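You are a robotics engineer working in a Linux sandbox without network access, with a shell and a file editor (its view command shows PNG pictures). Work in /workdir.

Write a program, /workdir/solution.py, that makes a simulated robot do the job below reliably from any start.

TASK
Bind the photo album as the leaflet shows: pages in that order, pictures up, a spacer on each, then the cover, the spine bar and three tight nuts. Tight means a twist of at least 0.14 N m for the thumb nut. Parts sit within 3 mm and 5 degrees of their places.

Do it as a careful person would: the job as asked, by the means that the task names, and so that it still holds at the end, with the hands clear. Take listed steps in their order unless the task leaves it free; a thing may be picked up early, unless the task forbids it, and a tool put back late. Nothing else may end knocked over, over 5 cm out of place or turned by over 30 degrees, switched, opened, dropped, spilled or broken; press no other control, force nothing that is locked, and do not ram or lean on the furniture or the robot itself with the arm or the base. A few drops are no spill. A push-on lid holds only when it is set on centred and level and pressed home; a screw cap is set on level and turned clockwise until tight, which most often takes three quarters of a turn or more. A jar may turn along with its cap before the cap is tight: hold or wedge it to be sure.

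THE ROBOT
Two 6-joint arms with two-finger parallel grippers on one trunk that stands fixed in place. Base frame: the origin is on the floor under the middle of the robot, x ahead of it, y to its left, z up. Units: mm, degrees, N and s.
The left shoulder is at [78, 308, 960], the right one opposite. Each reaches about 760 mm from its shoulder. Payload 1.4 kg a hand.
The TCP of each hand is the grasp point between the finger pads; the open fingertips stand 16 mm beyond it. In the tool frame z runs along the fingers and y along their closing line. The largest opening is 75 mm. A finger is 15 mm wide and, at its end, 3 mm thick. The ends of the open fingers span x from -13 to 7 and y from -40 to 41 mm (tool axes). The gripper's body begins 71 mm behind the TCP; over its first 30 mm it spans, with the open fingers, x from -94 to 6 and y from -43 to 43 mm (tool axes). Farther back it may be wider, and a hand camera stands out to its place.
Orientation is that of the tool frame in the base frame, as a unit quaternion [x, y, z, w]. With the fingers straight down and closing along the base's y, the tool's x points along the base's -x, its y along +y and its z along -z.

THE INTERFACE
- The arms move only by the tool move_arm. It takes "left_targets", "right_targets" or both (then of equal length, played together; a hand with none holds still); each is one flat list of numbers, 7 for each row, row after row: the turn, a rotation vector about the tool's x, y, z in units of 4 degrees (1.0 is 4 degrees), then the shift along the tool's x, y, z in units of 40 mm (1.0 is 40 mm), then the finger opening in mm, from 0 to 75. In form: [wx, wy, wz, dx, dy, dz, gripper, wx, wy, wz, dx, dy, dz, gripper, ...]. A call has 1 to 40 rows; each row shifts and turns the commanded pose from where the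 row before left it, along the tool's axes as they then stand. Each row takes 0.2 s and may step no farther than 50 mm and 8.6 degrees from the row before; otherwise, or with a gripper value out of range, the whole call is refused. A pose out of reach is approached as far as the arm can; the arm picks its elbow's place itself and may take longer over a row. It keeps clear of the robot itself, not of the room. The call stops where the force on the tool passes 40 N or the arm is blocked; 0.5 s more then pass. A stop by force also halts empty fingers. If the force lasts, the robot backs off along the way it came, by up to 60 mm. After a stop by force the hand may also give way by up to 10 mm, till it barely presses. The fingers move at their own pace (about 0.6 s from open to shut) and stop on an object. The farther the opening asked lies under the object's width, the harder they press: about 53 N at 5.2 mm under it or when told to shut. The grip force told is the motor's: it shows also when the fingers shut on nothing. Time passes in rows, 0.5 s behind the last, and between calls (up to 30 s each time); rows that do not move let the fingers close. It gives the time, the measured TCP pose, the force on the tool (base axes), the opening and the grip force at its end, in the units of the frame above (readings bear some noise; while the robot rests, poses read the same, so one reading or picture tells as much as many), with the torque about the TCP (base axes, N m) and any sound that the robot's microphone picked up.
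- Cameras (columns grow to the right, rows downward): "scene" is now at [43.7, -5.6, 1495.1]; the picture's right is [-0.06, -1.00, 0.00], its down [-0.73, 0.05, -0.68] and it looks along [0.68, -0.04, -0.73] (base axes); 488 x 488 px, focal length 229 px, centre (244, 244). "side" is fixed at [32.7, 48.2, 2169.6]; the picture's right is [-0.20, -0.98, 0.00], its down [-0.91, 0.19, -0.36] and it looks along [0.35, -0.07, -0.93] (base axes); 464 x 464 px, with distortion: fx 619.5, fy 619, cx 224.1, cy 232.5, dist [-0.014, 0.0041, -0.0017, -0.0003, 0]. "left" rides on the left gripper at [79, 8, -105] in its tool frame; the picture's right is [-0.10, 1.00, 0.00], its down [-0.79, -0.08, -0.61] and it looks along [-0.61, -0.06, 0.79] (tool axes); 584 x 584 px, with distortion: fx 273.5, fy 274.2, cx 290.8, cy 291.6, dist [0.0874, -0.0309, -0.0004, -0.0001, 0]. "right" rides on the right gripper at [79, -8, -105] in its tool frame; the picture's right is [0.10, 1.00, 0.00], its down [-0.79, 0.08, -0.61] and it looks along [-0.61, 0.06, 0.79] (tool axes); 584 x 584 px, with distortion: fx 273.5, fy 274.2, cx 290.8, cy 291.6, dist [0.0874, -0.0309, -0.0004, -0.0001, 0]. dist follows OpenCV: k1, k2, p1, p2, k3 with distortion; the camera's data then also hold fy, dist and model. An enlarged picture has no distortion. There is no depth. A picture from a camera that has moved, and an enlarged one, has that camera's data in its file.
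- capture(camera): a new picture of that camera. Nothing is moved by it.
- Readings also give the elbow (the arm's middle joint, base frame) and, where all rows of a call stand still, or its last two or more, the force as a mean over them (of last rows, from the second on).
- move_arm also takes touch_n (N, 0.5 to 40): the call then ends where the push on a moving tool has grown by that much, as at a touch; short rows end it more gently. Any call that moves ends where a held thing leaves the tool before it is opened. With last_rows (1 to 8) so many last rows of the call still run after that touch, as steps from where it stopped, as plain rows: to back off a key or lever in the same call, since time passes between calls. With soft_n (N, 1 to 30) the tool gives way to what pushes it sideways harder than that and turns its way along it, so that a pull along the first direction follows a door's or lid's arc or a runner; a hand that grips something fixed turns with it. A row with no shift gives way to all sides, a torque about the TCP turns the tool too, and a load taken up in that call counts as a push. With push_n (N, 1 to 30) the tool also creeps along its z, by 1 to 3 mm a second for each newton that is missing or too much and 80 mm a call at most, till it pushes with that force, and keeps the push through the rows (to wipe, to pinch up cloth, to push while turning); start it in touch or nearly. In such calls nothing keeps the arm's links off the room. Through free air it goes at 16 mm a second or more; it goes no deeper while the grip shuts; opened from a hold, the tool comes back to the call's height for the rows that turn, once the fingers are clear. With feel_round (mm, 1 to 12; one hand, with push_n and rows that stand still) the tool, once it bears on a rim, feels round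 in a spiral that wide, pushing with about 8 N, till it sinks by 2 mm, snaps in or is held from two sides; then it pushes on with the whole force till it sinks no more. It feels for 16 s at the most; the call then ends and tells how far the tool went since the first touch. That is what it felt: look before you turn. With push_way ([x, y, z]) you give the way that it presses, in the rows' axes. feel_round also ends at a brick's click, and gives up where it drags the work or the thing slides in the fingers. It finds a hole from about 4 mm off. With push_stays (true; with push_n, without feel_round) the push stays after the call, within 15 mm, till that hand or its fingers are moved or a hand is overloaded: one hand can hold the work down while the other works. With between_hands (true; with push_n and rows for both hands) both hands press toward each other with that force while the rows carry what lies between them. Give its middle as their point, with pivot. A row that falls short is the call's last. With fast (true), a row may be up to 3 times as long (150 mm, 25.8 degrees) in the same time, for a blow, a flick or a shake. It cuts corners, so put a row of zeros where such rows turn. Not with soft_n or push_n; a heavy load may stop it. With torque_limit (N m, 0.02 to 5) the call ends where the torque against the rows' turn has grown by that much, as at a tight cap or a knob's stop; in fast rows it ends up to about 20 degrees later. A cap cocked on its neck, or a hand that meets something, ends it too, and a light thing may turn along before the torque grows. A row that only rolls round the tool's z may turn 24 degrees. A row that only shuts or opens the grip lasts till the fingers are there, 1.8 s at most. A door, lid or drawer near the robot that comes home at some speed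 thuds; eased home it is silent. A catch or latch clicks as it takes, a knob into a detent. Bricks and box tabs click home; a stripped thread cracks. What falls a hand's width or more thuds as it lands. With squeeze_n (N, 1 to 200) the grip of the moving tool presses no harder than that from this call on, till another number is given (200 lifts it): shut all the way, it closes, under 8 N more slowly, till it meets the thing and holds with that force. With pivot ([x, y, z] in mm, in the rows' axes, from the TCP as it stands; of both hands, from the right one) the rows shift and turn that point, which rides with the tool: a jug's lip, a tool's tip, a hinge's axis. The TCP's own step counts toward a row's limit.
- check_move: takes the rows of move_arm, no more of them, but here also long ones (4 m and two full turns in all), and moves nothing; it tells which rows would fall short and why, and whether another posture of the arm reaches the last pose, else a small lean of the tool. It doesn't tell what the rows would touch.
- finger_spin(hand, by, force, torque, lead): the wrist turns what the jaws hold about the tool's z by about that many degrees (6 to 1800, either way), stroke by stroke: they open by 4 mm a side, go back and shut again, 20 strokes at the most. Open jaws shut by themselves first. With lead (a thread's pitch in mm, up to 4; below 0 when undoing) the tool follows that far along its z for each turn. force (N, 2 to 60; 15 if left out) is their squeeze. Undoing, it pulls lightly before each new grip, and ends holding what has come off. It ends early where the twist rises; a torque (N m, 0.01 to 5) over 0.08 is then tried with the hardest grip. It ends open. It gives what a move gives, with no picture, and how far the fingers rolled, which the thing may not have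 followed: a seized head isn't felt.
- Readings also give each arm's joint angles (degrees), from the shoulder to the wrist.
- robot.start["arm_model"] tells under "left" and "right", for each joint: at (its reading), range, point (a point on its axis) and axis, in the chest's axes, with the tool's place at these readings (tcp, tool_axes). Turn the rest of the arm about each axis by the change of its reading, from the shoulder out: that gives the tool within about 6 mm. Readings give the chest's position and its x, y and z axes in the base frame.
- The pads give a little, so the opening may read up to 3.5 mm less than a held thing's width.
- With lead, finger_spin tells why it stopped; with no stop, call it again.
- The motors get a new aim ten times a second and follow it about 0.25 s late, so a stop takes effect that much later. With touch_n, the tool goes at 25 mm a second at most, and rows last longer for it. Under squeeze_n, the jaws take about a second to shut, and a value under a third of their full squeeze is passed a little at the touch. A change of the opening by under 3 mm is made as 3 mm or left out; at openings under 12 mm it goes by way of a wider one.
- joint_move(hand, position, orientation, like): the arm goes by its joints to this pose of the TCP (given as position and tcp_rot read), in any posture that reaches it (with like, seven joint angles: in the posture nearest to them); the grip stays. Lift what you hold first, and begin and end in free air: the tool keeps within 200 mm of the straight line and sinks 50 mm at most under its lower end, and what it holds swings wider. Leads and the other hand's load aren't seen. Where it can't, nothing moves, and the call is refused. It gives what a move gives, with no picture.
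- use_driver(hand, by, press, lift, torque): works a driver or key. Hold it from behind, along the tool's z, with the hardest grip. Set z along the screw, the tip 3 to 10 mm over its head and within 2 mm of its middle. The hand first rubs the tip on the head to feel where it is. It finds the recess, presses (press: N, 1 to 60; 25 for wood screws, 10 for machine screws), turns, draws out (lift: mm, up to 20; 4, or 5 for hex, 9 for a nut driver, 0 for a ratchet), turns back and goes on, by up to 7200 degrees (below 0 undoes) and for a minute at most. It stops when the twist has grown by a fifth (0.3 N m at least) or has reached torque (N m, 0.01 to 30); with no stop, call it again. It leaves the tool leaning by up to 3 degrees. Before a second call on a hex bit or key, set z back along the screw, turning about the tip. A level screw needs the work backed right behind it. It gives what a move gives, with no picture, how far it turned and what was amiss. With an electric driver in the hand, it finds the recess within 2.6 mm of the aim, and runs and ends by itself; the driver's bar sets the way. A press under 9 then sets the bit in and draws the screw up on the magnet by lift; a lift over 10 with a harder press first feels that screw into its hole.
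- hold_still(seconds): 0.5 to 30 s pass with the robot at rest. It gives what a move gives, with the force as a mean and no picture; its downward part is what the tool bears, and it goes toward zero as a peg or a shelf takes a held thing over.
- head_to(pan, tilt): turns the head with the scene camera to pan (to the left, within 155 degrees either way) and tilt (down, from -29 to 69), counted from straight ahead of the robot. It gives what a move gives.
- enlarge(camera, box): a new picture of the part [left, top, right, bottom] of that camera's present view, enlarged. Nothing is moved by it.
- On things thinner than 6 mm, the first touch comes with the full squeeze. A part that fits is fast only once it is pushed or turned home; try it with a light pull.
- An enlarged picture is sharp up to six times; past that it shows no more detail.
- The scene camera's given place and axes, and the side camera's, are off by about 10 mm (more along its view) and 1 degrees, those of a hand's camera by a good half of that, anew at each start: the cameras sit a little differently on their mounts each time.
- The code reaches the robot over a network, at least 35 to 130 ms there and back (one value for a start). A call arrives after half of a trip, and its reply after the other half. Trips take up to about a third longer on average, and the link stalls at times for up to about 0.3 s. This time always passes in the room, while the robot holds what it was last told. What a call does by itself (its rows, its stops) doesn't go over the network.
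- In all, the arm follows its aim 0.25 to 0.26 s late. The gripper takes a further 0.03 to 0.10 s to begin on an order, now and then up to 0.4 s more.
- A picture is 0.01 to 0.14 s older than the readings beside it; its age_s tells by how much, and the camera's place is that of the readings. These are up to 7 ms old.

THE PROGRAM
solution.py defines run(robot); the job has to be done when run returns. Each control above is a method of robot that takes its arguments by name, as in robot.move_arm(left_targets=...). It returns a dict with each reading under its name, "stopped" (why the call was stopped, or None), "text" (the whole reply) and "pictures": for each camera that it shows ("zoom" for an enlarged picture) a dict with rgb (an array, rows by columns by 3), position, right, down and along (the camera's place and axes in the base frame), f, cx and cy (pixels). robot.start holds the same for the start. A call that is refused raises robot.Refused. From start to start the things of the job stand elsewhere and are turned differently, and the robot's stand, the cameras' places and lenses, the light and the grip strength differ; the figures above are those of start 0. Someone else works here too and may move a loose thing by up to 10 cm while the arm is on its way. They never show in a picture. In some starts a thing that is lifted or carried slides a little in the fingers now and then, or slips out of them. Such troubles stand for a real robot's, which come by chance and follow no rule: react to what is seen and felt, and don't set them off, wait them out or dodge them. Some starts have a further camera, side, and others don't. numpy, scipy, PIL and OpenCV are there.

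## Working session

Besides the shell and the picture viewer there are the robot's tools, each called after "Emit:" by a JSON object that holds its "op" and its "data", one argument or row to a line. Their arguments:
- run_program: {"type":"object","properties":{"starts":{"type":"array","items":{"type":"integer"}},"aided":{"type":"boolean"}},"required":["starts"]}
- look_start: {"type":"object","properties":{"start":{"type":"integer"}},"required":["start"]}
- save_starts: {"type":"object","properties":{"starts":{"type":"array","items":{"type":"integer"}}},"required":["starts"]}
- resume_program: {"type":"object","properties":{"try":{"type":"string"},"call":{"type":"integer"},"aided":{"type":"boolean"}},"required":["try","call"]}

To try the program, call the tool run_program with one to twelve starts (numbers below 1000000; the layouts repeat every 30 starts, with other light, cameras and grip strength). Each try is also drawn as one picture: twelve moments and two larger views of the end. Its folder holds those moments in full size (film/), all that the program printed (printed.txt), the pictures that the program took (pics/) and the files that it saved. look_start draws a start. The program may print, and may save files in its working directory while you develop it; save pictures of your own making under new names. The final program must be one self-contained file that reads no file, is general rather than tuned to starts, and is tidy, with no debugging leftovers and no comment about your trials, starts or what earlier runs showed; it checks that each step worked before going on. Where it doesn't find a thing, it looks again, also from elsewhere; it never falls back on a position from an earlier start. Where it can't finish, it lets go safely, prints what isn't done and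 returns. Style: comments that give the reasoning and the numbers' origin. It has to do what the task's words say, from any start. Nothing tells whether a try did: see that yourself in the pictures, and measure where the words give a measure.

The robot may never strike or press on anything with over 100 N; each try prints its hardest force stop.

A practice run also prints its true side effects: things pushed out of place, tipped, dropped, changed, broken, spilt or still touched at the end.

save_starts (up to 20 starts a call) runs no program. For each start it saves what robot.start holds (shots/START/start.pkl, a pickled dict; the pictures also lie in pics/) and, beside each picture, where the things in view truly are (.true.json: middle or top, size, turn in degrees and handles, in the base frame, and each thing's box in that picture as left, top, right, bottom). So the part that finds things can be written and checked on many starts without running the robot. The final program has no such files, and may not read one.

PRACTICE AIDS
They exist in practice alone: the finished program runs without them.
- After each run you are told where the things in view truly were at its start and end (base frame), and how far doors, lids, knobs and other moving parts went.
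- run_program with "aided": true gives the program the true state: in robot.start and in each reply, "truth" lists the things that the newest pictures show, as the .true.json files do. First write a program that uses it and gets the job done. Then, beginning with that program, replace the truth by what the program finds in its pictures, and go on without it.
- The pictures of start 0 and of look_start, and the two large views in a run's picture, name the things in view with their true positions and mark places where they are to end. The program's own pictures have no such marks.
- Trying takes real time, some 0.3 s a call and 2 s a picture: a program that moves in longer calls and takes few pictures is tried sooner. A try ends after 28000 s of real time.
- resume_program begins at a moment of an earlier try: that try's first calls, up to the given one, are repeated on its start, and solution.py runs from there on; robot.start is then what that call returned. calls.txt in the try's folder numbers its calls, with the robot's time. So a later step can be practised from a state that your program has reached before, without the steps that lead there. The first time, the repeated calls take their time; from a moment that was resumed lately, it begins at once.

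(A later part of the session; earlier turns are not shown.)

```bash
cd /workdir && cat src/h_stack.py
```

```text
# ---------------------------------------------------------------- stacking
# The left hand puts all parts on the posts. From the front no hand gets low enough, as the wrist
# would meet the robot's base plate; so it comes from the left and holds a sheet by its side edge.
# The right hand draws each sheet from the rack by its fore-edge and hands it over.

FORE_EDGE = shift(-121, -50, 2.5) @ turn(z=-26) @ axes(X_AXIS, UP)
MEETING = shift(600, 0, 1080) @ turn(z=46)      # in the base frame; both arms are far from their limits


class Way(NamedTuple):
    """How a part goes down the posts: the hand's pose on it, its own slant, and the opening that lets it go."""
    grip: np.ndarray
    slant: np.ndarray
    opening: float
    retreat: np.ndarray      # the hand's last move, in the tool's axes

    def at(self, height):
        """The part's pose with its lowest hole at this height."""
        return shift(z=height - apply(self.slant, POSTS)[:, 2].min()) @ self.slant


def ways(part):
    """The ways to hold a part, the plainest first; a slant spares the wrist, but narrows the holes."""
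    if part.shape in (SPACER, BAR):
        # By the long edges, with the fingertips between the rails; a lean of 35 degrees makes them the lowest point.
        grips = [shift(0, -24, part.thickness + 8) @ turn(z=90) @ turn(x=-roll) @ leaning(35) for roll in (0, 6, 12)]
        return [Way(grip, turn(z=180), 33, shift(*grip[2, :3] * 45)) for grip in grips]
    slants = [(0, 2), (4, 2), (4, 3), (6, 3.5)] + [(9, 3.5), (12, 4)] * (part.shape is PAGE)
    return [Way(shift(x, 77, 2.5) @ turn(z=swing) @ axes(X_AXIS, -UP), turn(x=roll) @ turn(y=tilt), 14, shift(z=-35))
            for tilt, roll in slants for x in (-35, -24) for swing in (-66, -72, -78)]


def best_way(bench, part):
    """The plainest way that keeps the left arm well within its limits and off the things round the jig."""
    arm = bench.left
    clearance = bench.surroundings(arm, but=[part])

    def merit(way):
        low = way.at(max(bench.height, 25)) @ way.grip
        q = arm.posture(low)
        path = [q] + [arm.solve(T, q) for T in (way.at(TIP + 15) @ way.grip, low @ way.retreat)]
        margin = min(map(arm.margin, path))
        return min(margin, 8) if margin < 0 else min(margin, 8, clearance(q, way.opening) + 6)

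    way = max(ways(part), key=merit)
    log('way', part.name, way.grip[:3, 3], round(heading(way.grip)), rotvec(way.slant[:3, :3]), round(merit(way), 1))  # dev
    return way


def grasp(arm, part, grip, approach, squeeze):
    """Brings the open fingers along a straight approach to their place on a part, and shuts them."""
    target = part.T @ grip
    near = shift(*approach * 0.55) @ target
    arm.line(near)
    arm.home_in(near, within=1.5)
    arm.line(target, step=8)
    arm.home_in(target, within=1.2)
    log('at grasp', offset(target, arm.hand), arm.force)  # dev
    arm.set_grip(0, squeeze_n=squeeze)
    log('shut', arm.opening, arm.reply[arm.side + '_grip_force'], offset(target, arm.hand), arm.force)  # dev


def fetch(bench, arm, part, grip):
    sheet = arm is bench.right
    approach = -50 * (part.T @ grip)[:3, 2] if sheet else 50 * UP
    arm.grip = 26.0 if sheet else 37.0
    neighbours = [other for other in bench.parts if other not in bench.stack and gap(other.T, part.T)[0] < 100]
    bench.travel(arm, shift(*approach) @ part.T @ grip)
    view = bench.look(arm, apply(part.T, part.shape.skin()), margin=40)
    bench.locate([view], neighbours, arm.doubt() + doubt(0.5, 3), centre=arm.hand[:3, 3], rounds=2)
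    bench.locate([view], [part], doubt(0.4, 1))
    grasp(arm, part, grip, approach, 200 if sheet else 15)
    arm.take(part)
    if sheet:
        # Up past the dividers, then swung forward in its own plane till it is over the other sheets' tabs.
        swung = part.T @ motion(np.r_[0, 0, -40, 0, 0, 0], grip[:3, 3])
        rise = PAGE_TOPS + 35 - apply(swung, part.shape.skin())[:, 2].min()
        arm.line(shift(-30, 0, 70) @ arm.hand, shift(-60, 0, rise) @ swung @ inv(part.in_hand), step=10)
    else:
        arm.line(shift(*approach) @ arm.hand, step=10)
    log('lifted', arm.opening, arm.force)  # dev


def hand_over(bench, part, way):
    giver, taker = bench.right, bench.left
    bench.travel(giver, giver.base @ MEETING @ inv(part.in_hand))
    scene = bench.look(points=apply(part.T, part.shape.skin()), margin=30)
    bench.locate([scene], [part], giver.doubt() + doubt((1, 1, 3), 3), centre=giver.hand[:3, 3], rounds=3)
    approach = -50 * (part.T @ way.grip)[:3, 2]
    taker.grip = 30.0
    bench.travel(taker, shift(*approach) @ part.T @ way.grip)
    own = bench.look(taker, apply(part.T, part.shape.skin()), margin=10)
    bench.locate([own], [part], taker.doubt() + doubt(0.4, 2), centre=taker.hand[:3, 3], rounds=2)
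    grasp(taker, part, way.grip, approach, 200)
    giver.held = None
    giver.set_grip(30)
    taker.refresh()
    taker.take(part)
    giver.line(giver.hand @ shift(z=-50))
    bench.park(giver)


def measure(bench, arm, spread):
    part = arm.held
    own = bench.look(arm, np.vstack([JIG.skin(), apply(part.T, part.shape.skin())]), margin=5)
    bench.fix(arm, own)
    scene = bench.look(points=apply(part.T, part.shape.skin()), margin=25)
    return bench.locate([own, scene], [part], spread, centre=arm.hand[:3, 3], rounds=2)


def work_in(arm, part, way):
    """Bears lightly on the posts' tips and steers the holes over them until all three have sunk in.

    The arm gives about 4 mm to a newton, so an aim 5 mm too deep is a light push, under which the
    part still slides on the tips. The aim wanders a little, as the measurement may be 0.5 mm off."""
    push = np.zeros(6)
    arm.rebase()
    for k in range(16):
        heights = apply(part.T, POSTS)[:, 2]
        log('   in', k, offset(way.at(heights.min()), part.T), heights, arm.force)  # dev
        if heights.max() < TIP - 4:
            return True
        place = way.at(min(heights.min(), TIP) - 5)
        wander = 0.25 * np.sqrt(k) * np.array([0, 0, 0, np.cos(2.4 * k), np.sin(2.4 * k), 0])
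        if k:
            push += (offset(part.T, place) + wander) * (0, 0, 0.7, 0.9, 0.9, 0)
            push = np.clip(push, -8, 8) * (1, 1, 0.9, 1, 1, 1)
        arm.line(motion(push, place[:3, 3]) @ place @ inv(part.in_hand), step=20)
    return False


def thread(bench, part, way):
    arm = bench.left

    def hand(height):
        return way.at(height) @ inv(part.in_hand)

    def report(tag):  # dev
        log(tag, 'holes', (apply(part.T, POSTS) - apply(way.at(0), POSTS) * (1, 1, 0)).ravel(), 'F', arm.force, 'q', arm.q.round(), 'open', arm.opening)  # dev

    bench.travel(arm, hand(TIP + 28))
    measure(bench, arm, doubt(1.5, 3))
    report('high')  # dev
    for attempt in range(4):
        # On a steady way down no joint turns back, so their friction keeps its sense.
        for height in (16, 8):
            arm.rebase()
            arm.line(hand(TIP + height), step=20)
        measure(bench, arm, doubt(0.4, 1))
        report('hover')  # dev
        if apply(part.T, POSTS)[:, 2].min() > TIP + 5:
            arm.rebase()
            arm.line(hand(TIP + 3), step=20)
        work_in(arm, part, way)
        measure(bench, arm, doubt(1, 2))
        report('seen')  # dev
        height = apply(part.T, POSTS)[:, 2].min()
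        if apply(part.T, POSTS)[:, 2].max() < TIP - 2.5:
            break
        arm.line(hand(TIP + 25), step=6)
    else:
        raise Trouble(f'the {part.name} does not go on the posts')
    # The part is let go as low as the fingers and the arm allow, and slides down the rest.
    clearance = bench.surroundings(arm, but=[part])
    while height > bench.height + 4:
        q = arm.solve(hand(height - 2))
        if min(arm.margin(q), arm.margin(arm.solve(hand(height - 2) @ way.retreat))) < 2 or clearance(q, way.opening) < 2:
            break
        height -= 2
    arm.line(hand(height), step=7)
    report('low %d' % height)  # dev
    arm.set_grip(way.opening)
    arm.held, part.T = None, shift(z=bench.height)
    bench.stack.append(part)
    arm.line(arm.hand @ way.retreat, step=8)


def seated(bench, part):
    scene = bench.look(points=apply(part.T, part.shape.skin()), margin=25)
    log('placed', part.name, presence([scene], [part.thing]))  # dev
    bench.locate([scene], [part], doubt((2, 2, 0.4), (0.4, 0.4, 4)), centre=part.T[:3, 3], rounds=2)


def stack(bench, part):
    way = best_way(bench, part)
    if part.shape in (PAGE, COVER):
        bench.park(bench.left)
        fetch(bench, bench.right, part, FORE_EDGE)
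        hand_over(bench, part, way)
    else:
        fetch(bench, bench.left, part, way.grip)
    thread(bench, part, way)
    bench.park(bench.left)
    seated(bench, part)
```

```bash
cd /workdir && cat src/i_nuts.py src/dev.py src/x2.py src/x3.py
```

```text
# ---------------------------------------------------------------- the nuts
# No hand can stand upright over the posts, so it leans and goes round the nut, stroke by stroke.

def nut_grip(lean, roll=0, pad=(-1, 0, 12)):
    """The hand's pose on a nut, with the point `pad` between the fingers in the middle of its head."""
    return shift(z=10) @ leaning(lean) @ turn(z=roll) @ inv(shift(*pad))


SCREWING = nut_grip(40)      # at this lean the fingers' far edge is upright and clears the other nuts
# With the camera on top, the fingertips reach under the album's fore-edge; a roll spares the wrist.
CARRYING = [SCREWING, nut_grip(20), nut_grip(0), nut_grip(0, 180), nut_grip(20, 180), nut_grip(30, 180),
            *(nut_grip(lean, roll, (3, 0, 14)) for lean in (30, 37) for roll in (180, 165, 195, 150, 210))]
ASTRIDE = 30.0               # the opening that leaves 5 mm on either side of a nut
AMPLE = 8.0                  # the merit of a reach that leaves nothing to be wished for


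class Reach(NamedTuple):
    """A way for a hand to a nut that stands on a level face."""
    merit: float
    arm: Arm = None
    grip: np.ndarray = None
    angle: float = 0.0               # the hand's heading
    approach: np.ndarray = None      # from the nut to where the hand begins its straight way
    posture: np.ndarray = None       # the joint angles there


def ease(arm, q):
    """The arm's margin, in which a stretched elbow counts too: it makes the hand's height unsteady."""
    return -99.0 if q is None else min(arm.margin(q), (q[2] - 20) / 3)


def best_reach(bench, arms, nut, place, grips):
    """The plainest way to a nut at a place that keeps within the arm's limits and off other things."""
    best = Reach(-99.0)
    rooms = {arm: bench.surroundings(arm, but=[nut]) for arm in arms}
    for grip, arm in itertools.product(grips, arms):
        hands = {angle: shift(*place) @ turn(z=angle) @ grip for angle in range(-165, 181, 15)}
        postures = {angle: arm.posture(hand) for angle, hand in hands.items()}
        for angle, q in sorted(postures.items(), key=lambda item: -ease(arm, item[1])):
            for approach in (45 * UP, rot((0, 0, angle)) @ (-45, 0, 10)):
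                if min(ease(arm, q), AMPLE) <= best.merit:
                    break
                path = arm.trace([shift(*approach * s) @ hands[angle] for s in (0, 0.2, 0.45, 0.7, 1)], q)
                merit = path and min(AMPLE, *(min(ease(arm, q), 2 * rooms[arm](q, ASTRIDE) + 5) for q in path))
                if path and merit > best.merit:
                    best = Reach(merit, arm, grip, angle, approach, path[-1])
        if best.merit >= AMPLE:
            break
    return best


def pick_nut(bench, nut, reach):
    arm = reach.arm
    bench.park(bench.other(arm))
    arm.grip = ASTRIDE
    bench.travel(arm, reach.posture)
    if by_the_jig(nut):
        bench.fix(arm, bench.look(arm, JIG.skin()))
    # The nut's heading means nothing, so it is counted as the hand's.
    nut.T = shift(*nut.T[:3, 3]) @ turn(z=reach.angle)
    view = bench.look(arm, nut.middle, margin=25)
    if bench.locate([view], [nut], doubt((0.3, 0.3, 0.01), (4, 4, 2)), rounds=3) < 0.4:
        raise Trouble('a nut is not where it was')
    grasp(arm, nut, reach.grip, reach.approach, 20)
    bench.locate([bench.look(arm, nut.middle, margin=18)], [nut], doubt((1, 1, 0.01), 3), rounds=2)
    arm.take(nut)
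    arm.line(shift(z=4) @ arm.hand, shift(*reach.approach) @ arm.hand, step=8)
    log('nut lifted', arm.opening, inv(nut.in_hand)[:3, 3])  # dev


def by_the_jig(nut):
    x, y, _ = nut.T[:3, 3]
    return -175 < x < 60 and abs(y) < 135


def relay(bench, nut, takers):
    """Puts a nut down where each of these arms can take it with the grip for screwing."""
    reach = best_reach(bench, bench.arms, nut, nut.T[:3, 3], CARRYING)
    others = np.array([part.middle for part in bench.parts if part.shape is NUT and part is not nut]).reshape(-1, 3)
    places = [np.array([x, y, TABLE]) for x in range(-290, -189, 25) for y in range(-125, 176, 25)]
    middle = apply(reach.arm.base, (330, 0, 0))[:2]      # both arms reach best straight before the robot
    best, goal = Reach(-99.0), None
    for place in sorted(places, key=lambda place: np.linalg.norm(place[:2] - middle)):
        if best.merit < AMPLE and (np.linalg.norm(others - place, axis=1) > 55).all():
            down = best_reach(bench, [reach.arm], nut, place, [reach.grip])
            merit = min(down.merit + 4 * (reach.grip is not SCREWING), AMPLE)
            for arm in takers:
                merit = merit if merit <= best.merit else min(merit, best_reach(bench, [arm], nut, place, [SCREWING]).merit)
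            if merit > best.merit:
                best, goal = down._replace(merit=merit), place
    log('relay', nut.T[:3, 3], reach.arm.side, round(reach.merit, 1), reach.angle, [reach.grip is g for g in CARRYING].index(True), reach.approach, '->', goal, round(best.merit, 1), best.angle)  # dev
    if min(reach.merit, best.merit) < -3:
        raise Trouble('a nut is out of reach')
    pick_nut(bench, nut, reach)
    arm, down = reach.arm, shift(*goal) @ turn(z=best.angle) @ inv(nut.in_hand)
    bench.travel(arm, shift(*best.approach) @ down)
    # The aim lies 2 mm deep, which on this soft arm is no more than a touch.
    arm.line(shift(z=5) @ down, shift(z=-2) @ down, step=6)
    arm.set_grip(ASTRIDE)
    arm.held, nut.T = None, shift(*goal)
    arm.line(shift(*best.approach) @ arm.hand, step=8)
    bench.park(arm)
    if bench.locate([bench.look(points=nut.middle, margin=30)], [nut], doubt(0.01, (3, 3, 0.1)), rounds=2) < 0.35:
        raise Trouble('a nut is not where it was put')


def best_sweep(bench, post):
    """The arm that can turn a nut on this post farthest, with its first and last heading."""
    sweeps = []
    for arm in bench.arms:
        room = bench.surroundings(arm)

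        def fits(angle):
            low, high = (arm.posture(shift(*post + z * UP) @ turn(z=angle) @ SCREWING) for z in (bench.height, TIP + 20))
            return min(ease(arm, low), ease(arm, high)) > 5 and room(low, ASTRIDE) > 0

        for good, angles in itertools.groupby(range(130, -131, -5), fits):
            sweeps += [(arm, list(angles))] if good else []
    log('sweeps', [(a.side, s[0], s[-1]) for a, s in sweeps])  # dev
    if not sweeps:
        raise Trouble('no arm reaches over a post')
    arm, angles = max(sweeps, key=lambda sweep: len(sweep[1]))
    spare = max(angles[0] - angles[-1] - 120, 0) / 2
    return arm, angles[0] - spare, angles[-1] + spare


def put_on(bench, arm, nut, post, angle):
    """Sets the held nut on a post, where it sinks by 4 mm before the threads meet."""
    def lower(height, aside=0.0):
        arm.rebase()
        arm.line(shift(*post + height * UP) @ turn(z=angle) @ shift(x=aside) @ inv(nut.in_hand), step=20)

    def measure_nut():
        bench.fix(arm, bench.look(arm, np.vstack([POSTS + 70 * UP, POSTS]), margin=15))
        bench.locate([bench.look(arm, nut.middle, margin=18)], [nut], doubt((1, 1, 0.01), 1.5), rounds=2)
        log('  nut at', nut.T[:3, 3] - post)  # dev

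    bench.travel(arm, shift(*post + (TIP + 22) * UP) @ turn(z=angle) @ inv(nut.in_hand))
    measure_nut()
    # The fingers centre the nut crosswise; what is in doubt is its place along the camera's view.
    for aside in (0, 0, 1, -1, 2, -2, 0, 3, -3):
        lower(TIP + 12, aside)
        lower(TIP + 7, aside)
        measure_nut()
        lower(TIP + 2.5, aside)
        lower(TIP - 5, aside)
        log('peck', aside, nut.T[:3, 3] - post, arm.force)  # dev
        if nut.T[2, 3] < TIP - 2:
            lower(TIP - 8)
            measure_nut()
            if nut.T[2, 3] < TIP - 2:
                return
    raise Trouble('a nut does not go on its post')


def screw_down(bench, arm, nut, post, first, last):
    """Turns the held nut clockwise, stroke by stroke, until it is tight on the spine bar, and lets it go."""
    def sweep(start, end, height, **options):
        angles = np.linspace(start, end, int(abs(end - start) / 7.8) + 2)[1:]
        grip = inv(nut.in_hand) if arm.held else SCREWING
        return arm.line(*(shift(*post + height * UP) @ turn(z=a) @ grip for a in angles), step=40, spin=7.9, **options)

    seat, height, stops, squeeze = bench.height, nut.T[2, 3], 0, 20
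    for stroke in range(int(3600 / (first - last))):      # five turns are needed, with a pitch of 1 mm
        # The hand bears down a little, so that the thread takes and the album isn't lifted.
        stopped = sweep(first, last, height - 2, torque_limit=0.2)
        log('stroke', stroke, stopped, round(heading(nut.T)), nut.T[:3, 3] - post, arm.force, arm.torque, arm.opening, arm.reply[arm.side + '_grip_force'])  # dev
        angle, arm.held = heading(nut.T), None
        arm.set_grip(28)
        sweep(angle, first, height)
        nut.T = shift(*post + (height - (first - angle) / 360) * UP) @ turn(z=first)
        if stopped or stroke % 3 == 0 or height < seat + 0.8:
            bench.fix(arm, bench.look(arm, np.vstack([POSTS + 70 * UP, POSTS]), margin=15))
            if bench.locate([bench.look(arm, nut.middle, margin=18)], [nut], doubt((0.5, 0.5, 0.01), (0.5, 0.5, 1.5)), rounds=2) < 0.4:
                raise Trouble('a nut has left its post')
            log('  nut at', nut.T[:3, 3] - post)  # dev
        height = nut.T[2, 3]
        stops = stops + 1 if stopped and height < seat + 1 else 0
        if stops == 2:
            return
        if height < seat + 1.2:
            squeeze = min(max(squeeze + 3, 40), 60)      # the pads slip at about 0.007 N m for each newton
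        arm.rebase()
        arm.line(shift(*post + height * UP) @ turn(z=first) @ SCREWING)
        arm.set_grip(0, squeeze_n=squeeze)
        arm.take(nut)
    raise Trouble('a nut does not get tight')


def fasten(bench, post):
    arm, first, last = best_sweep(bench, post)
    loose = [part for part in bench.parts if part.shape is NUT and part not in bench.bound]
    reach, nut = max(((best_reach(bench, [arm], nut, nut.T[:3, 3], [SCREWING]), nut) for nut in loose),
                     key=lambda item: item[0].merit)
    log('fasten', post, arm.side, first, last, nut.T[:3, 3], round(reach.merit, 1), reach.angle)  # dev
    if reach.merit < 5:
        relay(bench, nut, [arm])
        reach = best_reach(bench, [arm], nut, nut.T[:3, 3], [SCREWING])
    pick_nut(bench, nut, reach)
    put_on(bench, arm, nut, post, first)
    screw_down(bench, arm, nut, post, first, last)
    nut.T = shift(*post + bench.height * UP)
    bench.bound.append(nut)
    arm.line(shift(z=40) @ arm.hand, step=8)
    bench.park(arm)

import builtins, pickle, io, time, traceback, base64, os
np.set_printoptions(precision=2, suppress=True, linewidth=200)
_SEEN = {}; _LOG = open("log.txt", "w"); _N = [0]; _CALLS = [0]; _DUMP = [1]; _T0 = time.time()
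def log(*a):
    builtins.print(*a, file=_LOG, flush=True)
def dump(tag, view, things=()):
    _N[0] += 1
    log('    #', _N[0], tag)
    if _DUMP[0]:
        d = dict(rgb=cv2.imencode('.jpg', view.rgb, [cv2.IMWRITE_JPEG_QUALITY, 97, cv2.IMWRITE_JPEG_SAMPLING_FACTOR, cv2.IMWRITE_JPEG_SAMPLING_FACTOR_444])[1], f=view.f, c=view.c, dist=view.dist, T=view.T, balls=view.balls, screens=view.screens, things=list(things), tag=tag)
        open('d%03d.pkl' % _N[0], 'wb').write(freeze(d))
class Proxy:
    def __init__(s, robot): s.r = robot; s.start = robot.start; s.Refused = robot.Refused
    def __getattr__(s, name):
        def call(**kw):
            _CALLS[0] += 1
            s.last = getattr(s.r, name)(**kw)
            odd = [l for l in s.last.get('text', '').splitlines() if not l.startswith(('clock', 'left_', 'right_', 'chest', 'head ', 'truth', 'Picture'))]
            odd = [l for l in odd if _SEEN.setdefault(l[:12], [0]).append(0) or len(_SEEN[l[:12]]) < 4 or 'ound' in l or 'thud' in l or 'click' in l]
            if odd: log('TEXT', _CALLS[0], name, [l[:200] for l in odd])
            return s.last
        return call
def freeze(obj):
    names = {id(v): k for k, v in globals().items() if isinstance(v, (Shape, type)) and getattr(v, '__module__', None) == Shape.__module__}
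    class P(pickle.Pickler):
        def persistent_id(s, o):
            if isinstance(o, Proxy): return 'robot'
            if isinstance(o, Camera): return 'camera ' + o.name
            return names.get(id(o))
    b = io.BytesIO(); P(b).dump(obj); return b.getvalue()
def thaw(data, robot=None):
    class U(pickle.Unpickler):
        def persistent_load(s, k):
            if k == 'robot': return robot
            if k.startswith('camera '): return None
            return globals()[k]
    return U(io.BytesIO(data)).load()
def checkpoint(tag, *state):
    log('CHECKPOINT', tag, 'call', _CALLS[0], 'real', round(time.time() - _T0))
    b = state[0]
    for a in b.arms: a.reply = {k: v for k, v in a.reply.items() if k not in ('pictures', 'truth')}
    lenses = {n: (c.lens.f, c.lens.c, c.lens.dist, c.lens.size) for n, c in b.cameras.items()}
    open('cp_%s.pkl' % tag, 'wb').write(freeze((_CALLS[0], lenses, state)))
def restore(robot):
    _CALLS[0], lenses, state = thaw(base64.b64decode(RESUME), robot)
    b = state[0]
    for n, (f, c, dist, size) in lenses.items():
        cam = Camera.__new__(Camera); cam.robot, cam.name = robot, n
        cam.lens = View(dict(rgb=np.zeros((size, size, 3), np.uint8), f=f[0], fy=f[1], cx=c[0] + .5, cy=c[1] + .5, dist=dist), np.eye(4))
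        b.cameras[n] = cam
    return state
def steps(bench, order):
    for k, part in list(enumerate(order))[len(bench.stack):]:
        log('=== PART', k, part.name, 'clock', bench.left.reply['clock'], 'call', _CALLS[0])
        stack(bench, part)
        checkpoint('p%d' % (k + 1), bench, order)
    for post in POSTS[len(bench.bound):]:
        log('=== NUT', post, 'clock', bench.left.reply['clock'], 'call', _CALLS[0])
        fasten(bench, post)
        checkpoint('n%d' % len(bench.bound), bench, order)
    dump('end', bench.look(points=JIG.skin(), margin=30), [p.thing for p in bench.bound])
    log('DONE')
def run(robot):
    robot = Proxy(robot)
    try:
        bench = Bench(robot)
        order = survey(bench)
        for arm in bench.arms:
            calibrate(bench, arm)
            log(arm.state)
        checkpoint('ready', bench, order)
        try:
            seek_nuts(bench)
            for nut in [p for p in bench.parts if p.shape is NUT and by_the_jig(p)]:
                relay(bench, nut, bench.arms)
        except Trouble:
            log(traceback.format_exc())
            for arm in bench.arms:
                arm.set_grip(30); arm.held = None; bench.park(arm)
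        checkpoint('p0', bench, order)
        steps(bench, order)
    except Exception:
        log(traceback.format_exc())
        try: dump('fail', bench.look())
        except Exception: pass
def run(robot):
    robot = Proxy(robot)
    try:
        bench, order = restore(robot)
        for k, part in list(enumerate(order))[len(bench.stack):UPTO]:
            stack(bench, part)
            checkpoint('p%d' % (k + 1), bench, order)
    except Exception:
        log(traceback.format_exc())
UPTO = 14
```

```bash
cd /workdir && cat off.py t2.py sh.py lg ed.py; ls runs | tail -40; ls runs/033_start36 | head -50
```

```text
import json, sys, pickle, itertools, time, numpy as np, cv2
from scipy.spatial.transform import Rotation
from scipy.optimize import least_squares
from scipy import ndimage
from typing import NamedTuple
from PIL import Image, ImageDraw
import os
log=print
def dump(*a,**k): pass
for _f in sorted(os.listdir('/workdir/src')):
    if _f[1]=='_' and _f[0] in 'abcdefghij': exec(compile(open('/workdir/src/'+_f).read(),_f,'exec'))
np.set_printoptions(precision=2, suppress=True, linewidth=200)
def campose(p): return pose(Rotation.from_matrix(np.c_[p['right'], p['down'], p['along']]).as_matrix(), p['position'])
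def load(f,W=np.eye(4)):
    p=json.load(open(f+'.json')); p['rgb']=np.array(Image.open(f+'.png').convert('RGB')); return View(p,W@campose(p))
def recview(d,W=np.eye(4)):
    return View(dict(rgb=d['rgb'],f=d['f'],fy=d['fy'],cx=d['c'][0],cy=d['c'][1],dist=d['dist']),W@d['T'])
def draw(view,things,s=2,box=None,col=(0,255,0),gain=1.):
    im=cv2.resize(np.clip(view.rgb*gain,0,255).astype(np.uint8),None,fx=s,fy=s,interpolation=cv2.INTER_CUBIC)
    if things:
        P,D=outline(view,things)
        for u in (view.px(P)+.5)*s-.5: cv2.circle(im,(int(round(u[0]*16)),int(round(u[1]*16))),12,col,-1,cv2.LINE_AA,4)
    if box: im=im[box[1]*s:box[3]*s,box[0]*s:box[2]*s]
    return im
def save(name,ims,cols=None,size=None):
    if not isinstance(ims,list): ims=[ims]
    if size: ims=[cv2.resize(i,None,fx=size/max(i.shape[:2]),fy=size/max(i.shape[:2]),interpolation=cv2.INTER_AREA) for i in ims]
    cols=cols or len(ims); h=max(i.shape[0] for i in ims); w=max(i.shape[1] for i in ims)
    W=np.zeros((h*-(-len(ims)//cols),w*cols,3),np.uint8)
    for k,i in enumerate(ims):
        if i.ndim==2: i=np.dstack([i]*3)
        W[k//cols*h:k//cols*h+i.shape[0],k%cols*w:k%cols*w+i.shape[1]]=i
    Image.fromarray(W).save('/workdir/v/'+name+'.png')
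_s=open('/workdir/src/dev.py').read()
import io,base64,glob
exec(_s[_s.index('class Proxy'):_s.index('def checkpoint')])
def run_dir(r): return sorted(glob.glob('/workdir/runs/%s*'%r))[0]
def dview(r,n):
    d=thaw(open(run_dir(r)+'/d%03d.pkl'%n,'rb').read())
    v=View(dict(rgb=cv2.imdecode(d['rgb'],1),f=d['f'][0],fy=d['f'][1],cx=d['c'][0]+.5,cy=d['c'][1]+.5,dist=d['dist']),d['T']); v.balls=d['balls']; v.screens=[s for s in d['screens'] if all(s[0] is not t[0] or gap(s[1],t[1])[0]>12 for t in d['things'])]
    return v,d['things']
def state(r,tag): return thaw(open(run_dir(r)+'/cp_%s.pkl'%tag,'rb').read())[2]
def culprit(bench,arm,q,but=()):
    B=arm.balls(q); out=[]
    for p in (*bench.fixtures.values(),*bench.parts):
        if p is arm.held or p in but: continue
        for sp in p.shape.boxes:
            P=apply(inv(p.T),B[:,:3]); o=np.maximum(sp[:,0]-P,P-sp[:,1]); d=np.linalg.norm(np.maximum(o,0),axis=1)+np.minimum(o.max(1),0)-B[:,3]
            out.append((round(d.min(),1),p.name,int(d.argmin())-len(B),B[d.argmin()].round()))
    return sorted(out,key=lambda t:t[0])[:3]
exec(open('/workdir/off.py').read())
bench, order = state('021','ready')
B={a.side:a.base.copy() for a in bench.arms}
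def station(X,y0):
    for a in bench.arms: a.base=shift(470-X,10-y0,0)@B[a.side]; a.q=a.goal=PARKED
    bench.fixtures['trunk'].T=bench.left.base
bench.fixtures.pop('leaflet')
def full_stack():
    h=0
    for p in order: p.T=shift(z=h); h+=p.thickness; bench.stack.append(p)
"""sh.py RUN size cols n1 n2 ... : overlays of dumped views -> v/m.png ; negative n = without overlay"""
exec(open('/workdir/off.py').read())
ims=[]
for n in map(int,sys.argv[4:]):
    v,th=dview(sys.argv[1],abs(n)); im=draw(v,th if n>0 else [],2,gain=min(2.2,215/np.percentile(v.rgb,99)))
    cv2.putText(im,str(abs(n)),(8,40),0,1.3,(255,255,0),3); ims.append(im)
save('m',ims,int(sys.argv[3]),int(sys.argv[2]))
#!/bin/bash
# lg [run-prefix] : log without dump lines
d=$(ls -d /workdir/runs/$1* | tail -1); echo $d; awk '/^    # /{printf " #%s",$2; next}{printf "\n%s",$0}END{print ""}' $d/log.txt
def sub(f,a,b):
    f='/workdir/src/'+f; s=open(f).read(); assert s.count(a)==1,(f,s.count(a),a); open(f,'w').write(s.replace(a,b,1))
009_start17
009_start6
010_start6
011_start6
012_start6
013_start6
014_start6
015_start6
016_start1
017_start1
018_start6
019_start6
020_start6
021_start6
022_start6
023_start6
024_start6
025_start6
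026_start6
027_start6
028_start6
029_start6
030_start38
030_start41
030_start43
030_start45
031_start38
032_start6
033_start30
033_start31
033_start33
033_start35
033_start36
033_start37
033_start39
033_start43
033_start47
033_start49
033_start53
033_start58
calls.txt
cp_n1.pkl
cp_n2.pkl
cp_n3.pkl
cp_p0.pkl
cp_p1.pkl
cp_p10.pkl
cp_p11.pkl
cp_p12.pkl
cp_p13.pkl
cp_p14.pkl
cp_p2.pkl
cp_p3.pkl
cp_p4.pkl
cp_p5.pkl
cp_p6.pkl
cp_p7.pkl
cp_p8.pkl
cp_p9.pkl
cp_ready.pkl
d001.pkl
d002.pkl
d003.pkl
d004.pkl
d005.pkl
d006.pkl
d007.pkl
d008.pkl
d009.pkl
d010.pkl
d011.pkl
d012.pkl
d013.pkl
d014.pkl
d015.pkl
d016.pkl
d017.pkl
d018.pkl
d019.pkl
d020.pkl
d021.pkl
d022.pkl
d023.pkl
d024.pkl
d025.pkl
d026.pkl
d027.pkl
d028.pkl
d029.pkl
d030.pkl
```

```bash
cd /workdir && cp -r src src_bak_1000 && ls runs/033_start36 | grep -v '^d[0-9]' | tr '\n' ' '; echo; ./lg 033_start36 | grep -v TEXT | cut -c1-190 | sed -n '1,60p'
```

```text
calls.txt cp_n1.pkl cp_n2.pkl cp_n3.pkl cp_p0.pkl cp_p1.pkl cp_p10.pkl cp_p11.pkl cp_p12.pkl cp_p13.pkl cp_p14.pkl cp_p2.pkl cp_p3.pkl cp_p4.pkl cp_p5.pkl cp_p6.pkl cp_p7.pkl cp_p8.pkl cp_p9.pkl cp_ready.pkl film film.png log.txt pics printed.txt solution.py 
/workdir/runs/033_start36

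jig [0.56, 0.65, 0.66, 0.57, 0.56] 0.78
  locate spacer [0.84] [ 0.    0.    0.06 -0.22  0.49 -0.  ] [0.1  0.1  0.15 0.37 0.14 0.2 ] #1
  locate spacer [0.86] [-0.    0.    0.07 -0.17  0.46 -0.  ] [0.1  0.1  0.15 0.34 0.14 0.2 ] #2
  locate spacer [0.82] [-0.    0.01  0.08 -0.11  0.45 -0.  ] [0.1  0.1  0.16 0.38 0.15 0.2 ] #3
  locate spacer [0.84] [-0.    0.    0.11 -0.27  0.43 -0.  ] [0.1  0.1  0.16 0.34 0.15 0.2 ] #4
  locate spacer [0.79] [-0.   -0.    0.19 -0.2   0.29 -0.  ] [0.1  0.1  0.17 0.34 0.17 0.2 ] #5
  locate spacer [0.76] [ 0.    0.01  0.08 -0.21  0.1  -0.  ] [0.1  0.1  0.18 0.34 0.17 0.2 ] #6
  locate spine bar [0.68] [-0.    0.01  0.06 -1.93 -2.26 -0.04] [0.1  0.1  0.18 0.36 0.19 0.2 ] #7
  locate page [0.58] [-0.29  0.16  0.08  3.96  1.35 -0.72] [0.1  0.19 0.09 0.34 0.24 0.42] #8
  locate page [0.68] [-0.38 -0.   -0.13  0.13  0.26 -0.01] [0.33 0.1  0.2  0.48 0.41 0.2 ] #9
  locate page [0.76] [-0.34 -0.   -0.1  -0.01 -0.03 -0.01] [0.26 0.1  0.2  0.46 0.35 0.2 ] #10
  locate page [0.8] [-0.22  0.   -0.09  0.11 -0.12  0.  ] [0.27 0.1  0.18 0.49 0.35 0.2 ] #11
  locate page [0.68] [ 0.47  0.   -0.16 -0.06 -0.68  0.  ] [0.3  0.1  0.19 0.57 0.37 0.2 ] #12
  locate page [0.76] [-0.25  0.   -0.12  0.15 -0.44  0.01] [0.26 0.1  0.17 0.54 0.32 0.2 ] #13
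  locate page [0.77] [-0.25 -0.   -0.13  0.03 -0.35  0.  ] [0.23 0.1  0.17 0.59 0.29 0.2 ] #14
  locate page [0.65] [-0.27  0.   -0.06  0.06 -0.44  0.  ] [0.22 0.1  0.15 0.66 0.27 0.2 ] #15
  locate page [0.54] [-0.39  0.08  0.01  3.86  1.26 -0.53] [0.11 0.2  0.09 0.36 0.23 0.44] #16
  locate page [0.76] [-0.34 -0.   -0.08 -0.03  0.2  -0.01] [0.26 0.1  0.2  0.46 0.35 0.2 ] #17
  locate page [0.8] [-0.2   0.   -0.04  0.05  0.13 -0.01] [0.28 0.1  0.18 0.5  0.36 0.2 ] #18
  locate page [0.68] [ 0.38  0.   -0.1   0.01 -0.61  0.01] [0.28 0.1  0.19 0.56 0.35 0.2 ] #19
  locate page [0.78] [-0.2   0.   -0.08  0.12 -0.29  0.  ] [0.25 0.1  0.18 0.54 0.32 0.2 ] #20
  locate page [0.78] [-0.21 -0.   -0.07 -0.02 -0.22 -0.  ] [0.23 0.1  0.17 0.59 0.29 0.2 ] #21
  locate page [0.75] [-0.25  0.   -0.03  0.04 -0.39  0.  ] [0.24 0.1  0.15 0.67 0.29 0.2 ] #22
  locate page [0.18] [ 1.03  0.    0.08 -0.11 -0.92  0.01] [0.56 0.1  0.27 0.93 0.68 0.2 ] #23
  locate page [0.52] [-0.4   0.12  0.04  2.18  1.19 -0.62] [0.1  0.19 0.1  0.36 0.25 0.43] #24
  locate page [0.01] [-0.06  0.    0.   -0.    0.1  -0.  ] [0.84 0.1  0.3  1.   0.89 0.2 ] #25
  locate page [0.68] [-0.34 -0.   -0.11  0.02  0.39 -0.01] [0.32 0.1  0.2  0.47 0.41 0.2 ] #26
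  locate page [0.75] [-0.3  -0.   -0.07 -0.05  0.04 -0.01] [0.27 0.1  0.2  0.46 0.36 0.2 ] #27
  locate page [0.81] [-0.15  0.   -0.06  0.03 -0.03 -0.  ] [0.27 0.1  0.18 0.49 0.35 0.2 ] #28
  locate page [0.69] [ 0.44  0.   -0.13 -0.06 -0.74  0.01] [0.29 0.1  0.19 0.56 0.36 0.2 ] #29
  locate page [0.78] [-0.16  0.   -0.09  0.07 -0.37  0.01] [0.25 0.1  0.17 0.54 0.31 0.2 ] #30
  locate page [0.71] [-0.11  0.   -0.07 -0.07 -0.22 -0.  ] [0.18 0.1  0.15 0.57 0.22 0.2 ] #31
[('page', array([4.77, 4.36, 3.9 ], dtype=float32)), ('page', array([4.02, 4.25, 4.56], dtype=float32)), ('page', array([4.82, 4.7 , 4.  ], dtype=float32)), ('cover', array([4.1 , 3.79, 3.61
  locate leaflet [0.59] [ 0.11  0.86 -0.58 -0.04  1.28  1.14] [0.11 0.21 0.14 0.38 0.14 0.29] #33
leaflet 0.92 [105.96  40.31 -35.69] 5 [3 1 5 2 0 4] [0.07 0.07 0.05 0.04 0.1  0.1 ] [1.44 1.45 1.85 0.87 0.91 1.06]
mount left 0.78 [ 0.09 -0.55 -0.13 -1.56  0.12 -5.1 ] #34
  fix left 0.75 [ 0.05  0.9  -0.3   4.02 -7.89 -7.74] [0.33 0.26 0.17 0.77 1.27 0.95] #35
  fix left 0.75 [-0.07  0.11 -0.05  0.5   0.45 -0.32] [0.14 0.11 0.07 0.31 0.52 0.37] #36
  fix left 0.68 [-0.49 -0.42  0.09  1.25  0.58  2.39] [0.07 0.1  0.07 0.33 0.17 0.26] #37
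  fix left 0.72 [ 0.06 -0.01  0.02  1.67 -0.63 -0.54] [0.07 0.07 0.05 0.18 0.2  0.23] #38
[ 0.54 -0.44  0.44  7.57 -7.58 -7.4  -0.15  0.71 -0.41  3.04 -1.77 -0.15 -0.01  0.43  0.5   0.11 -0.14 -0.05  0.04  0.15 -0.14  0.16  0.    0.    0.    0.    0.    0.  ]
mount right 0.79 [ 0.63  0.16  0.09  9.18  2.27 -3.39] #39
  fix right 0.77 [ -2.77   0.99   0.37   5.87 -15.33 -10.9 ] [0.26 0.24 0.14 0.8  1.01 0.81] #40
  fix right 0.78 [ 0.08  0.14  0.03  0.52 -0.21 -0.04] [0.11 0.11 0.06 0.34 0.4  0.34] #41
  fix right 0.79 [-0.28 -0.01 -0.    1.42  0.54  0.46] [0.07 0.1  0.08 0.35 0.19 0.31] #42
  fix right 0.74 [-0.11 -0.03  0.06  2.19  0.52 -0.66] [0.07 0.07 0.06 0.18 0.2  0.22] #43
[-0.7  -0.21 -0.13 12.08 -7.42 -8.5  -0.04  0.36 -0.24  4.46  0.71 -0.77  0.06  0.46  0.57  0.12 -0.19  0.2  -0.12  0.1   0.01  0.25 -0.    0.    0.    0.   -0.    0.  ]
CHECKPOINT ready call 40 real 82
nuts [(array([-216.,   90.]), np.float64(0.58)), (array([-160.,   -8.]), np.float64(0.56)), (array([-54., 500.]), np.float64(0.54))]
  locate nut [0.54] [-0.   -0.    0.    0.17  0.3  -0.  ] [0.01 0.01 0.01 0.3  0.3  0.1 ] #44
  locate nut [0.58] [ 0.   -0.    0.    0.77  0.76  0.  ] [0.01 0.01 0.01 0.33 0.28 0.1 ] #45
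  locate nut [0.58] [-0.   -0.   -0.    1.36  0.79  0.  ] [0.01 0.01 0.01 0.36 0.34 0.1 ] #46
NUTS [array([-215.83,   90.3 ,  -40.  ]), array([-159.23,   -7.24,  -40.  ]), array([-52.64, 500.79, -40.  ])]
relay [-159.23   -7.24  -40.  ] left 8.0 -45 0 [ 0.  0. 45.] -> [-215.    0.  -40.] 8.0 -75
  fix left 0.64 [ 0.19 -0.06  0.06  1.58  0.6   0.77] [0.08 0.07 0.05 0.24 0.1  0.18] #47
  locate nut [0.6] [ 0.04  0.03  0.   -0.58  0.53  0.64] [0.28 0.28 0.01 0.54 0.61 0.52] #48
at grasp [ 0.12  0.43 -0.26 -1.96  0.33 -1.52] [-2.   3.2  2.6]
shut 18.6 17.2 [ 0.19  0.28 -0.2  -1.06 -0.36 -0.92] [ 3.7 -1.7 -0.4]
```

```bash
cd /workdir && ./lg 033_start36 | grep -v TEXT | cut -c1-170 | awk '/=== NUT/{c++} c==1' | head -90
```

```text
=== NUT [  0. -58.   0.] clock 804.8 call 577
sweeps [('left', 15, -85), ('right', 100, -45)]
fasten [  0. -58.   0.] right 87.5 -32.5 [-215.83   90.3   -40.  ] 8.0 75
  locate nut [0.63] [ 0.01  0.01 -0.   -0.85  3.23  0.58] [0.28 0.28 0.01 0.21 0.87 0.51] #233
at grasp [ 0.2   0.13  0.28 -0.45  0.9   0.14] [-2.1 -3.2  0.8]
shut 19.1 16.5 [ 0.57 -0.12  0.56  0.1   2.34  0.99] [1.1 2.5 0.2]
  locate nut [0.75] [ 0.36  0.19 -0.   -0.36  0.33 -0.03] [0.54 0.58 0.01 0.26 1.06 0.26] #234
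nut lifted 19.1 [-6.55  0.05 19.49]
  fix right 0.61 [-0.75  0.32 -0.09 -0.68  0.77 -0.69] [0.12 0.12 0.07 0.14 0.51 0.38] #235
  locate nut [0.8] [ 0.17  0.08 -0.   -0.02  0.    0.01] [0.52 0.57 0.01 0.13 0.89 0.23] #236
  nut at [-2.53 -0.71 72.3 ]
  fix right 0.65 [-0.18  0.11 -0.04 -0.28  0.05  0.22] [0.09 0.11 0.07 0.11 0.45 0.27] #237
  locate nut [0.81] [ 0.11  0.06  0.   -0.01  0.04  0.  ] [0.52 0.58 0.01 0.13 0.89 0.23] #238
  nut at [ 0.09  0.4  59.86]
peck 0 [-0.19  0.05 44.48] [2.7 1.7 2. ]
  fix right 0.62 [-0.09  0.05 -0.06  0.05  0.29  0.34] [0.08 0.09 0.06 0.09 0.47 0.22] #239
  locate nut [0.73] [-0.22  0.17 -0.    0.06  0.17  0.06] [0.6  0.59 0.01 0.13 0.89 0.23] #240
  nut at [ 0.01  0.46 44.87]
stroke 0 None -32 [ 0.5  -1.81 44.11] [-9.1 -8.  -0.4] [ 0.09 -0.06  0.11] 19.1 16.3
  fix right 0.59 [-0.23  0.08 -0.12 -0.08  0.7   0.25] [0.09 0.11 0.06 0.1  0.54 0.26] #241
  locate nut [0.72] [-0.12  0.04 -0.   -0.09  0.08  0.17] [0.41 0.41 0.01 0.1  0.45 0.14] #242
  nut at [-0.09  0.07 44.71]
stroke 1 None -32 [-0.22 -0.65 44.26] [-8.  -8.7 -0.8] [0.1  0.02 0.08] 19.3 17.0
stroke 2 None -32 [ 0.34 -0.49 44.41] [ 3.   1.4 -0.9] [-0.03  0.04  0.1 ] 19.1 18.0
stroke 3 None -32 [-0.05 -0.14 43.28] [-6.4 -6.5 -0.6] [0.   0.06 0.12] 19.1 15.7
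  fix right 0.63 [-0.14 -0.19 -0.28 -0.77  0.07  0.5 ] [0.08 0.11 0.07 0.1  0.52 0.23] #243
  locate nut [0.73] [-0.05  0.01  0.   -0.12  0.03  0.27] [0.4  0.41 0.01 0.1  0.45 0.13] #244
  nut at [-0.12  0.02 43.99]
stroke 4 None -32 [ 0.59 -0.49 42.39] [-8.6 -8.1 -0.8] [0.06 0.01 0.09] 19.1 16.7
stroke 5 None -32 [ 0.17  0.03 42.43] [-8.3 -8.4 -0.7] [0.03 0.04 0.1 ] 19.1 17.1
stroke 6 None -32 [ 0.72 -0.4  42.77] [-3.3 -3.1 -0.8] [0.   0.06 0.03] 18.6 17.3
  fix right 0.6 [-0.13 -0.23 -0.21 -0.81 -0.04  0.46] [0.08 0.11 0.07 0.1  0.53 0.24] #245
  locate nut [0.72] [-0.02 -0.   -0.   -0.01 -0.02  0.09] [0.41 0.41 0.01 0.1  0.45 0.14] #246
  nut at [-0.01 -0.03 43.08]
stroke 7 None -32 [ 0.89 -0.93 42.02] [-5.5 -4.9  0.6] [0.03 0.05 0.09] 18.9 16.6
stroke 8 None -32 [ 0.4  -0.5  42.28] [-1.3 -2.1 -0.4] [-0.08  0.08  0.12] 19.1 16.8
stroke 9 None -32 [ 0.75 -0.67 41.59] [-7.5 -7.3 -0.6] [-0.04 -0.03  0.1 ] 18.9 16.3
  fix right 0.63 [-0.08 -0.2  -0.21 -0.6   0.05  0.34] [0.08 0.1  0.06 0.1  0.51 0.23] #247
  locate nut [0.71] [-0.02 -0.04 -0.    0.09  0.    0.  ] [0.41 0.41 0.01 0.1  0.45 0.14] #248
  nut at [ 0.09  0.   42.09]
stroke 10 None -32 [ 1.28 -1.01 41.23] [ 1.2 -0.4  0.3] [-0.11  0.07  0.08] 18.4 34.3
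stroke 11 None -32 [ 0.92 -0.73 40.89] [-4.  -4.6 -0.1] [-0.09  0.13  0.13] 18.4 40.8
  fix right 0.56 [-0.06 -0.18 -0.25 -0.65 -0.17  0.46] [0.08 0.11 0.07 0.11 0.53 0.24] #249
  locate nut [0.7] [-0.03 -0.04 -0.   -0.01 -0.01  0.16] [0.41 0.41 0.01 0.1  0.45 0.14] #250
  nut at [-0.01 -0.01 41.59]
stroke 12 None -32 [ 0.36 -1.19 40.57] [-8.6 -8.6  0.7] [ 0.15 -0.13  0.07] 18.4 40.6
  fix right 0.62 [-0.07 -0.19 -0.22 -0.45  0.08  0.29] [0.08 0.1  0.07 0.09 0.51 0.22] #251
  locate nut [0.72] [-0.05 -0.04 -0.    0.03  0.01 -0.03] [0.41 0.41 0.01 0.1  0.45 0.13] #252
  nut at [ 0.04  0.01 41.22]
stroke 13 None -32 [-1.28 -1.64 40.55] [-6.4 -6.5 -0.2] [-0.04 -0.01  0.1 ] 18.4 46.0
  fix right 0.62 [-0.06  0.1  -0.01  0.23  0.2  -0.06] [0.08 0.1  0.06 0.09 0.5  0.22] #253
  locate nut [0.71] [-0.05  0.02  0.   -0.11 -0.02 -0.14] [0.41 0.41 0.01 0.1  0.45 0.14] #254
  nut at [-0.11 -0.02 40.75]
STOPPED right stopped in row 2 (right hand): the torque grew by the amount asked; the commanded pose is now the measured one [-6.1 -1.5  0.3]
stroke 14 stopped in row 2 (right hand): the torque grew by the amount asked; the commanded pose is now the measured one 85 [ 0.28 -0.31 40.11] [-6.1 -1.5  0.3] [-0.01 -0
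  fix right 0.53 [-0.08  0.14  0.12  0.62  0.49 -0.11] [0.08 0.11 0.08 0.11 0.5  0.23] #255
  locate nut [0.72] [-0.09  0.07  0.   -0.05  0.01 -0.21] [0.41 0.41 0.01 0.1  0.45 0.13] #256
  nut at [-0.06  0.   40.54]
stroke 15 None -33 [ 0.15 -0.74 39.24] [-8.5 -8.9  0. ] [ 0.01 -0.14  0.09] 18.4 58.6
  fix right 0.6 [-0.13  0.1   0.13  0.48  0.44 -0.11] [0.08 0.1  0.07 0.1  0.5  0.22] #257
  locate nut [0.7] [-0.06  0.03 -0.   -0.07  0.02  0.12] [0.41 0.41 0.01 0.1  0.45 0.13] #258
  nut at [-0.08  0.01 40.32]
stroke 16 None -32 [ 0.34 -1.34 40.29] [-6.3 -7.7 -0.3] [-0.08  0.01  0.13] 18.4 58.9
  fix right 0.46 [-0.08 -0.    0.15  0.39  0.4  -0.27] [0.08 0.11 0.09 0.11 0.54 0.24] #259
  locate nut [0.69] [-0.03  0.   -0.   -0.01 -0.02 -0.26] [0.41 0.41 0.01 0.1  0.46 0.13] #260
  nut at [-0.01 -0.03 39.74]
stroke 17 None -32 [ 0.34 -0.67 39.64] [-4.4 -5.8  0.1] [-0.03 -0.06  0.11] 18.4 59.4
  fix right 0.46 [-0.04  0.01  0.17 -0.14  0.48  0.91] [0.09 0.12 0.08 0.11 0.51 0.23] #261
  locate nut [0.72] [-0.06  0.02  0.    0.01  0.02  0.91] [0.41 0.41 0.01 0.1  0.45 0.13] #262
  nut at [ 0.01  0.02 40.31]
stroke 18 None -32 [ 0.3  -1.33 38.8 ] [-9.8 -9.2  0.2] [ 0.16 -0.17  0.26] 18.4 58.8
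  fix right 0.41 [-0.03 -0.05  0.03  0.11 -0.06  0.79] [0.1  0.12 0.08 0.1  0.54 0.22] #263
  locate nut [0.72] [-0.01  0.02 -0.   -0.15 -0.    0.5 ] [0.41 0.41 0.01 0.11 0.45 0.13] #264
  nut at [-0.15 -0.   40.48]
STOPPED right stopped in row 3 (right hand): the torque grew by the amount asked; the commanded pose is now the measured one [-4.3 -0.9 -2. ]
stroke 19 stopped in row 3 (right hand): the torque grew by the amount asked; the commanded pose is now the measured one 70 [ 0.09 -0.23 40.02] [-4.3 -0.9 -2. ] [ 0.05  0
  fix right 0.45 [-0.01 -0.07  0.16 -0.47 -0.14  1.02] [0.1  0.12 0.07 0.11 0.54 0.23] #265
  locate nut [0.71] [-0.04 -0.04  0.   -0.13 -0.02 -0.29] [0.41 0.41 0.01 0.1  0.45 0.13] #266
  nut at [-0.13 -0.02 40.14]
STOPPED right stopped in row 3 (right hand): the torque grew by the amount asked; the commanded pose is now the measured one [-7.  -2.4 -2.4]
stroke 20 stopped in row 3 (right hand): the torque grew by the amount asked; the commanded pose is now the measured one 76 [ 0.71  2.06 39.4 ] [-7.  -2.4 -2.4] [ 0.14  0
  fix right 0.43 [-0.04 -0.13  0.02 -0.62  0.08  1.25] [0.1  0.12 0.08 0.09 0.54 0.22] #267
  locate nut [0.68] [-0.07 -0.05  0.   -0.04  0.02  0.64] [0.41 0.41 0.01 0.11 0.45 0.14] #268
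  nut at [-0.03  0.01 40.74]
CHECKPOINT n1 call 767 real 2299
```

```bash
cd /workdir && cat runs/033_start36/printed.txt | head -30; tail -5 runs/033_start36/calls.txt | cut -c1-200; cat shots/6/*scene*.true.json 2>/dev/null | head -c 3000; ls shots/6 shots/6/pics
```

```text
1155 1738.0 s hold_still
1156 1738.1 s enlarge
1157 1740.0 s move_arm
1158 1746.3 s move_arm
1159 1746.4 s enlarge
shots/6:
pics
start.pkl

shots/6/pics:
000_left.json
000_left.png
000_left.true.json
000_right.json
000_right.png
000_right.true.json
000_scene.json
000_scene.png
000_scene.true.json
000_side.json
000_side.png
000_side.true.json
```

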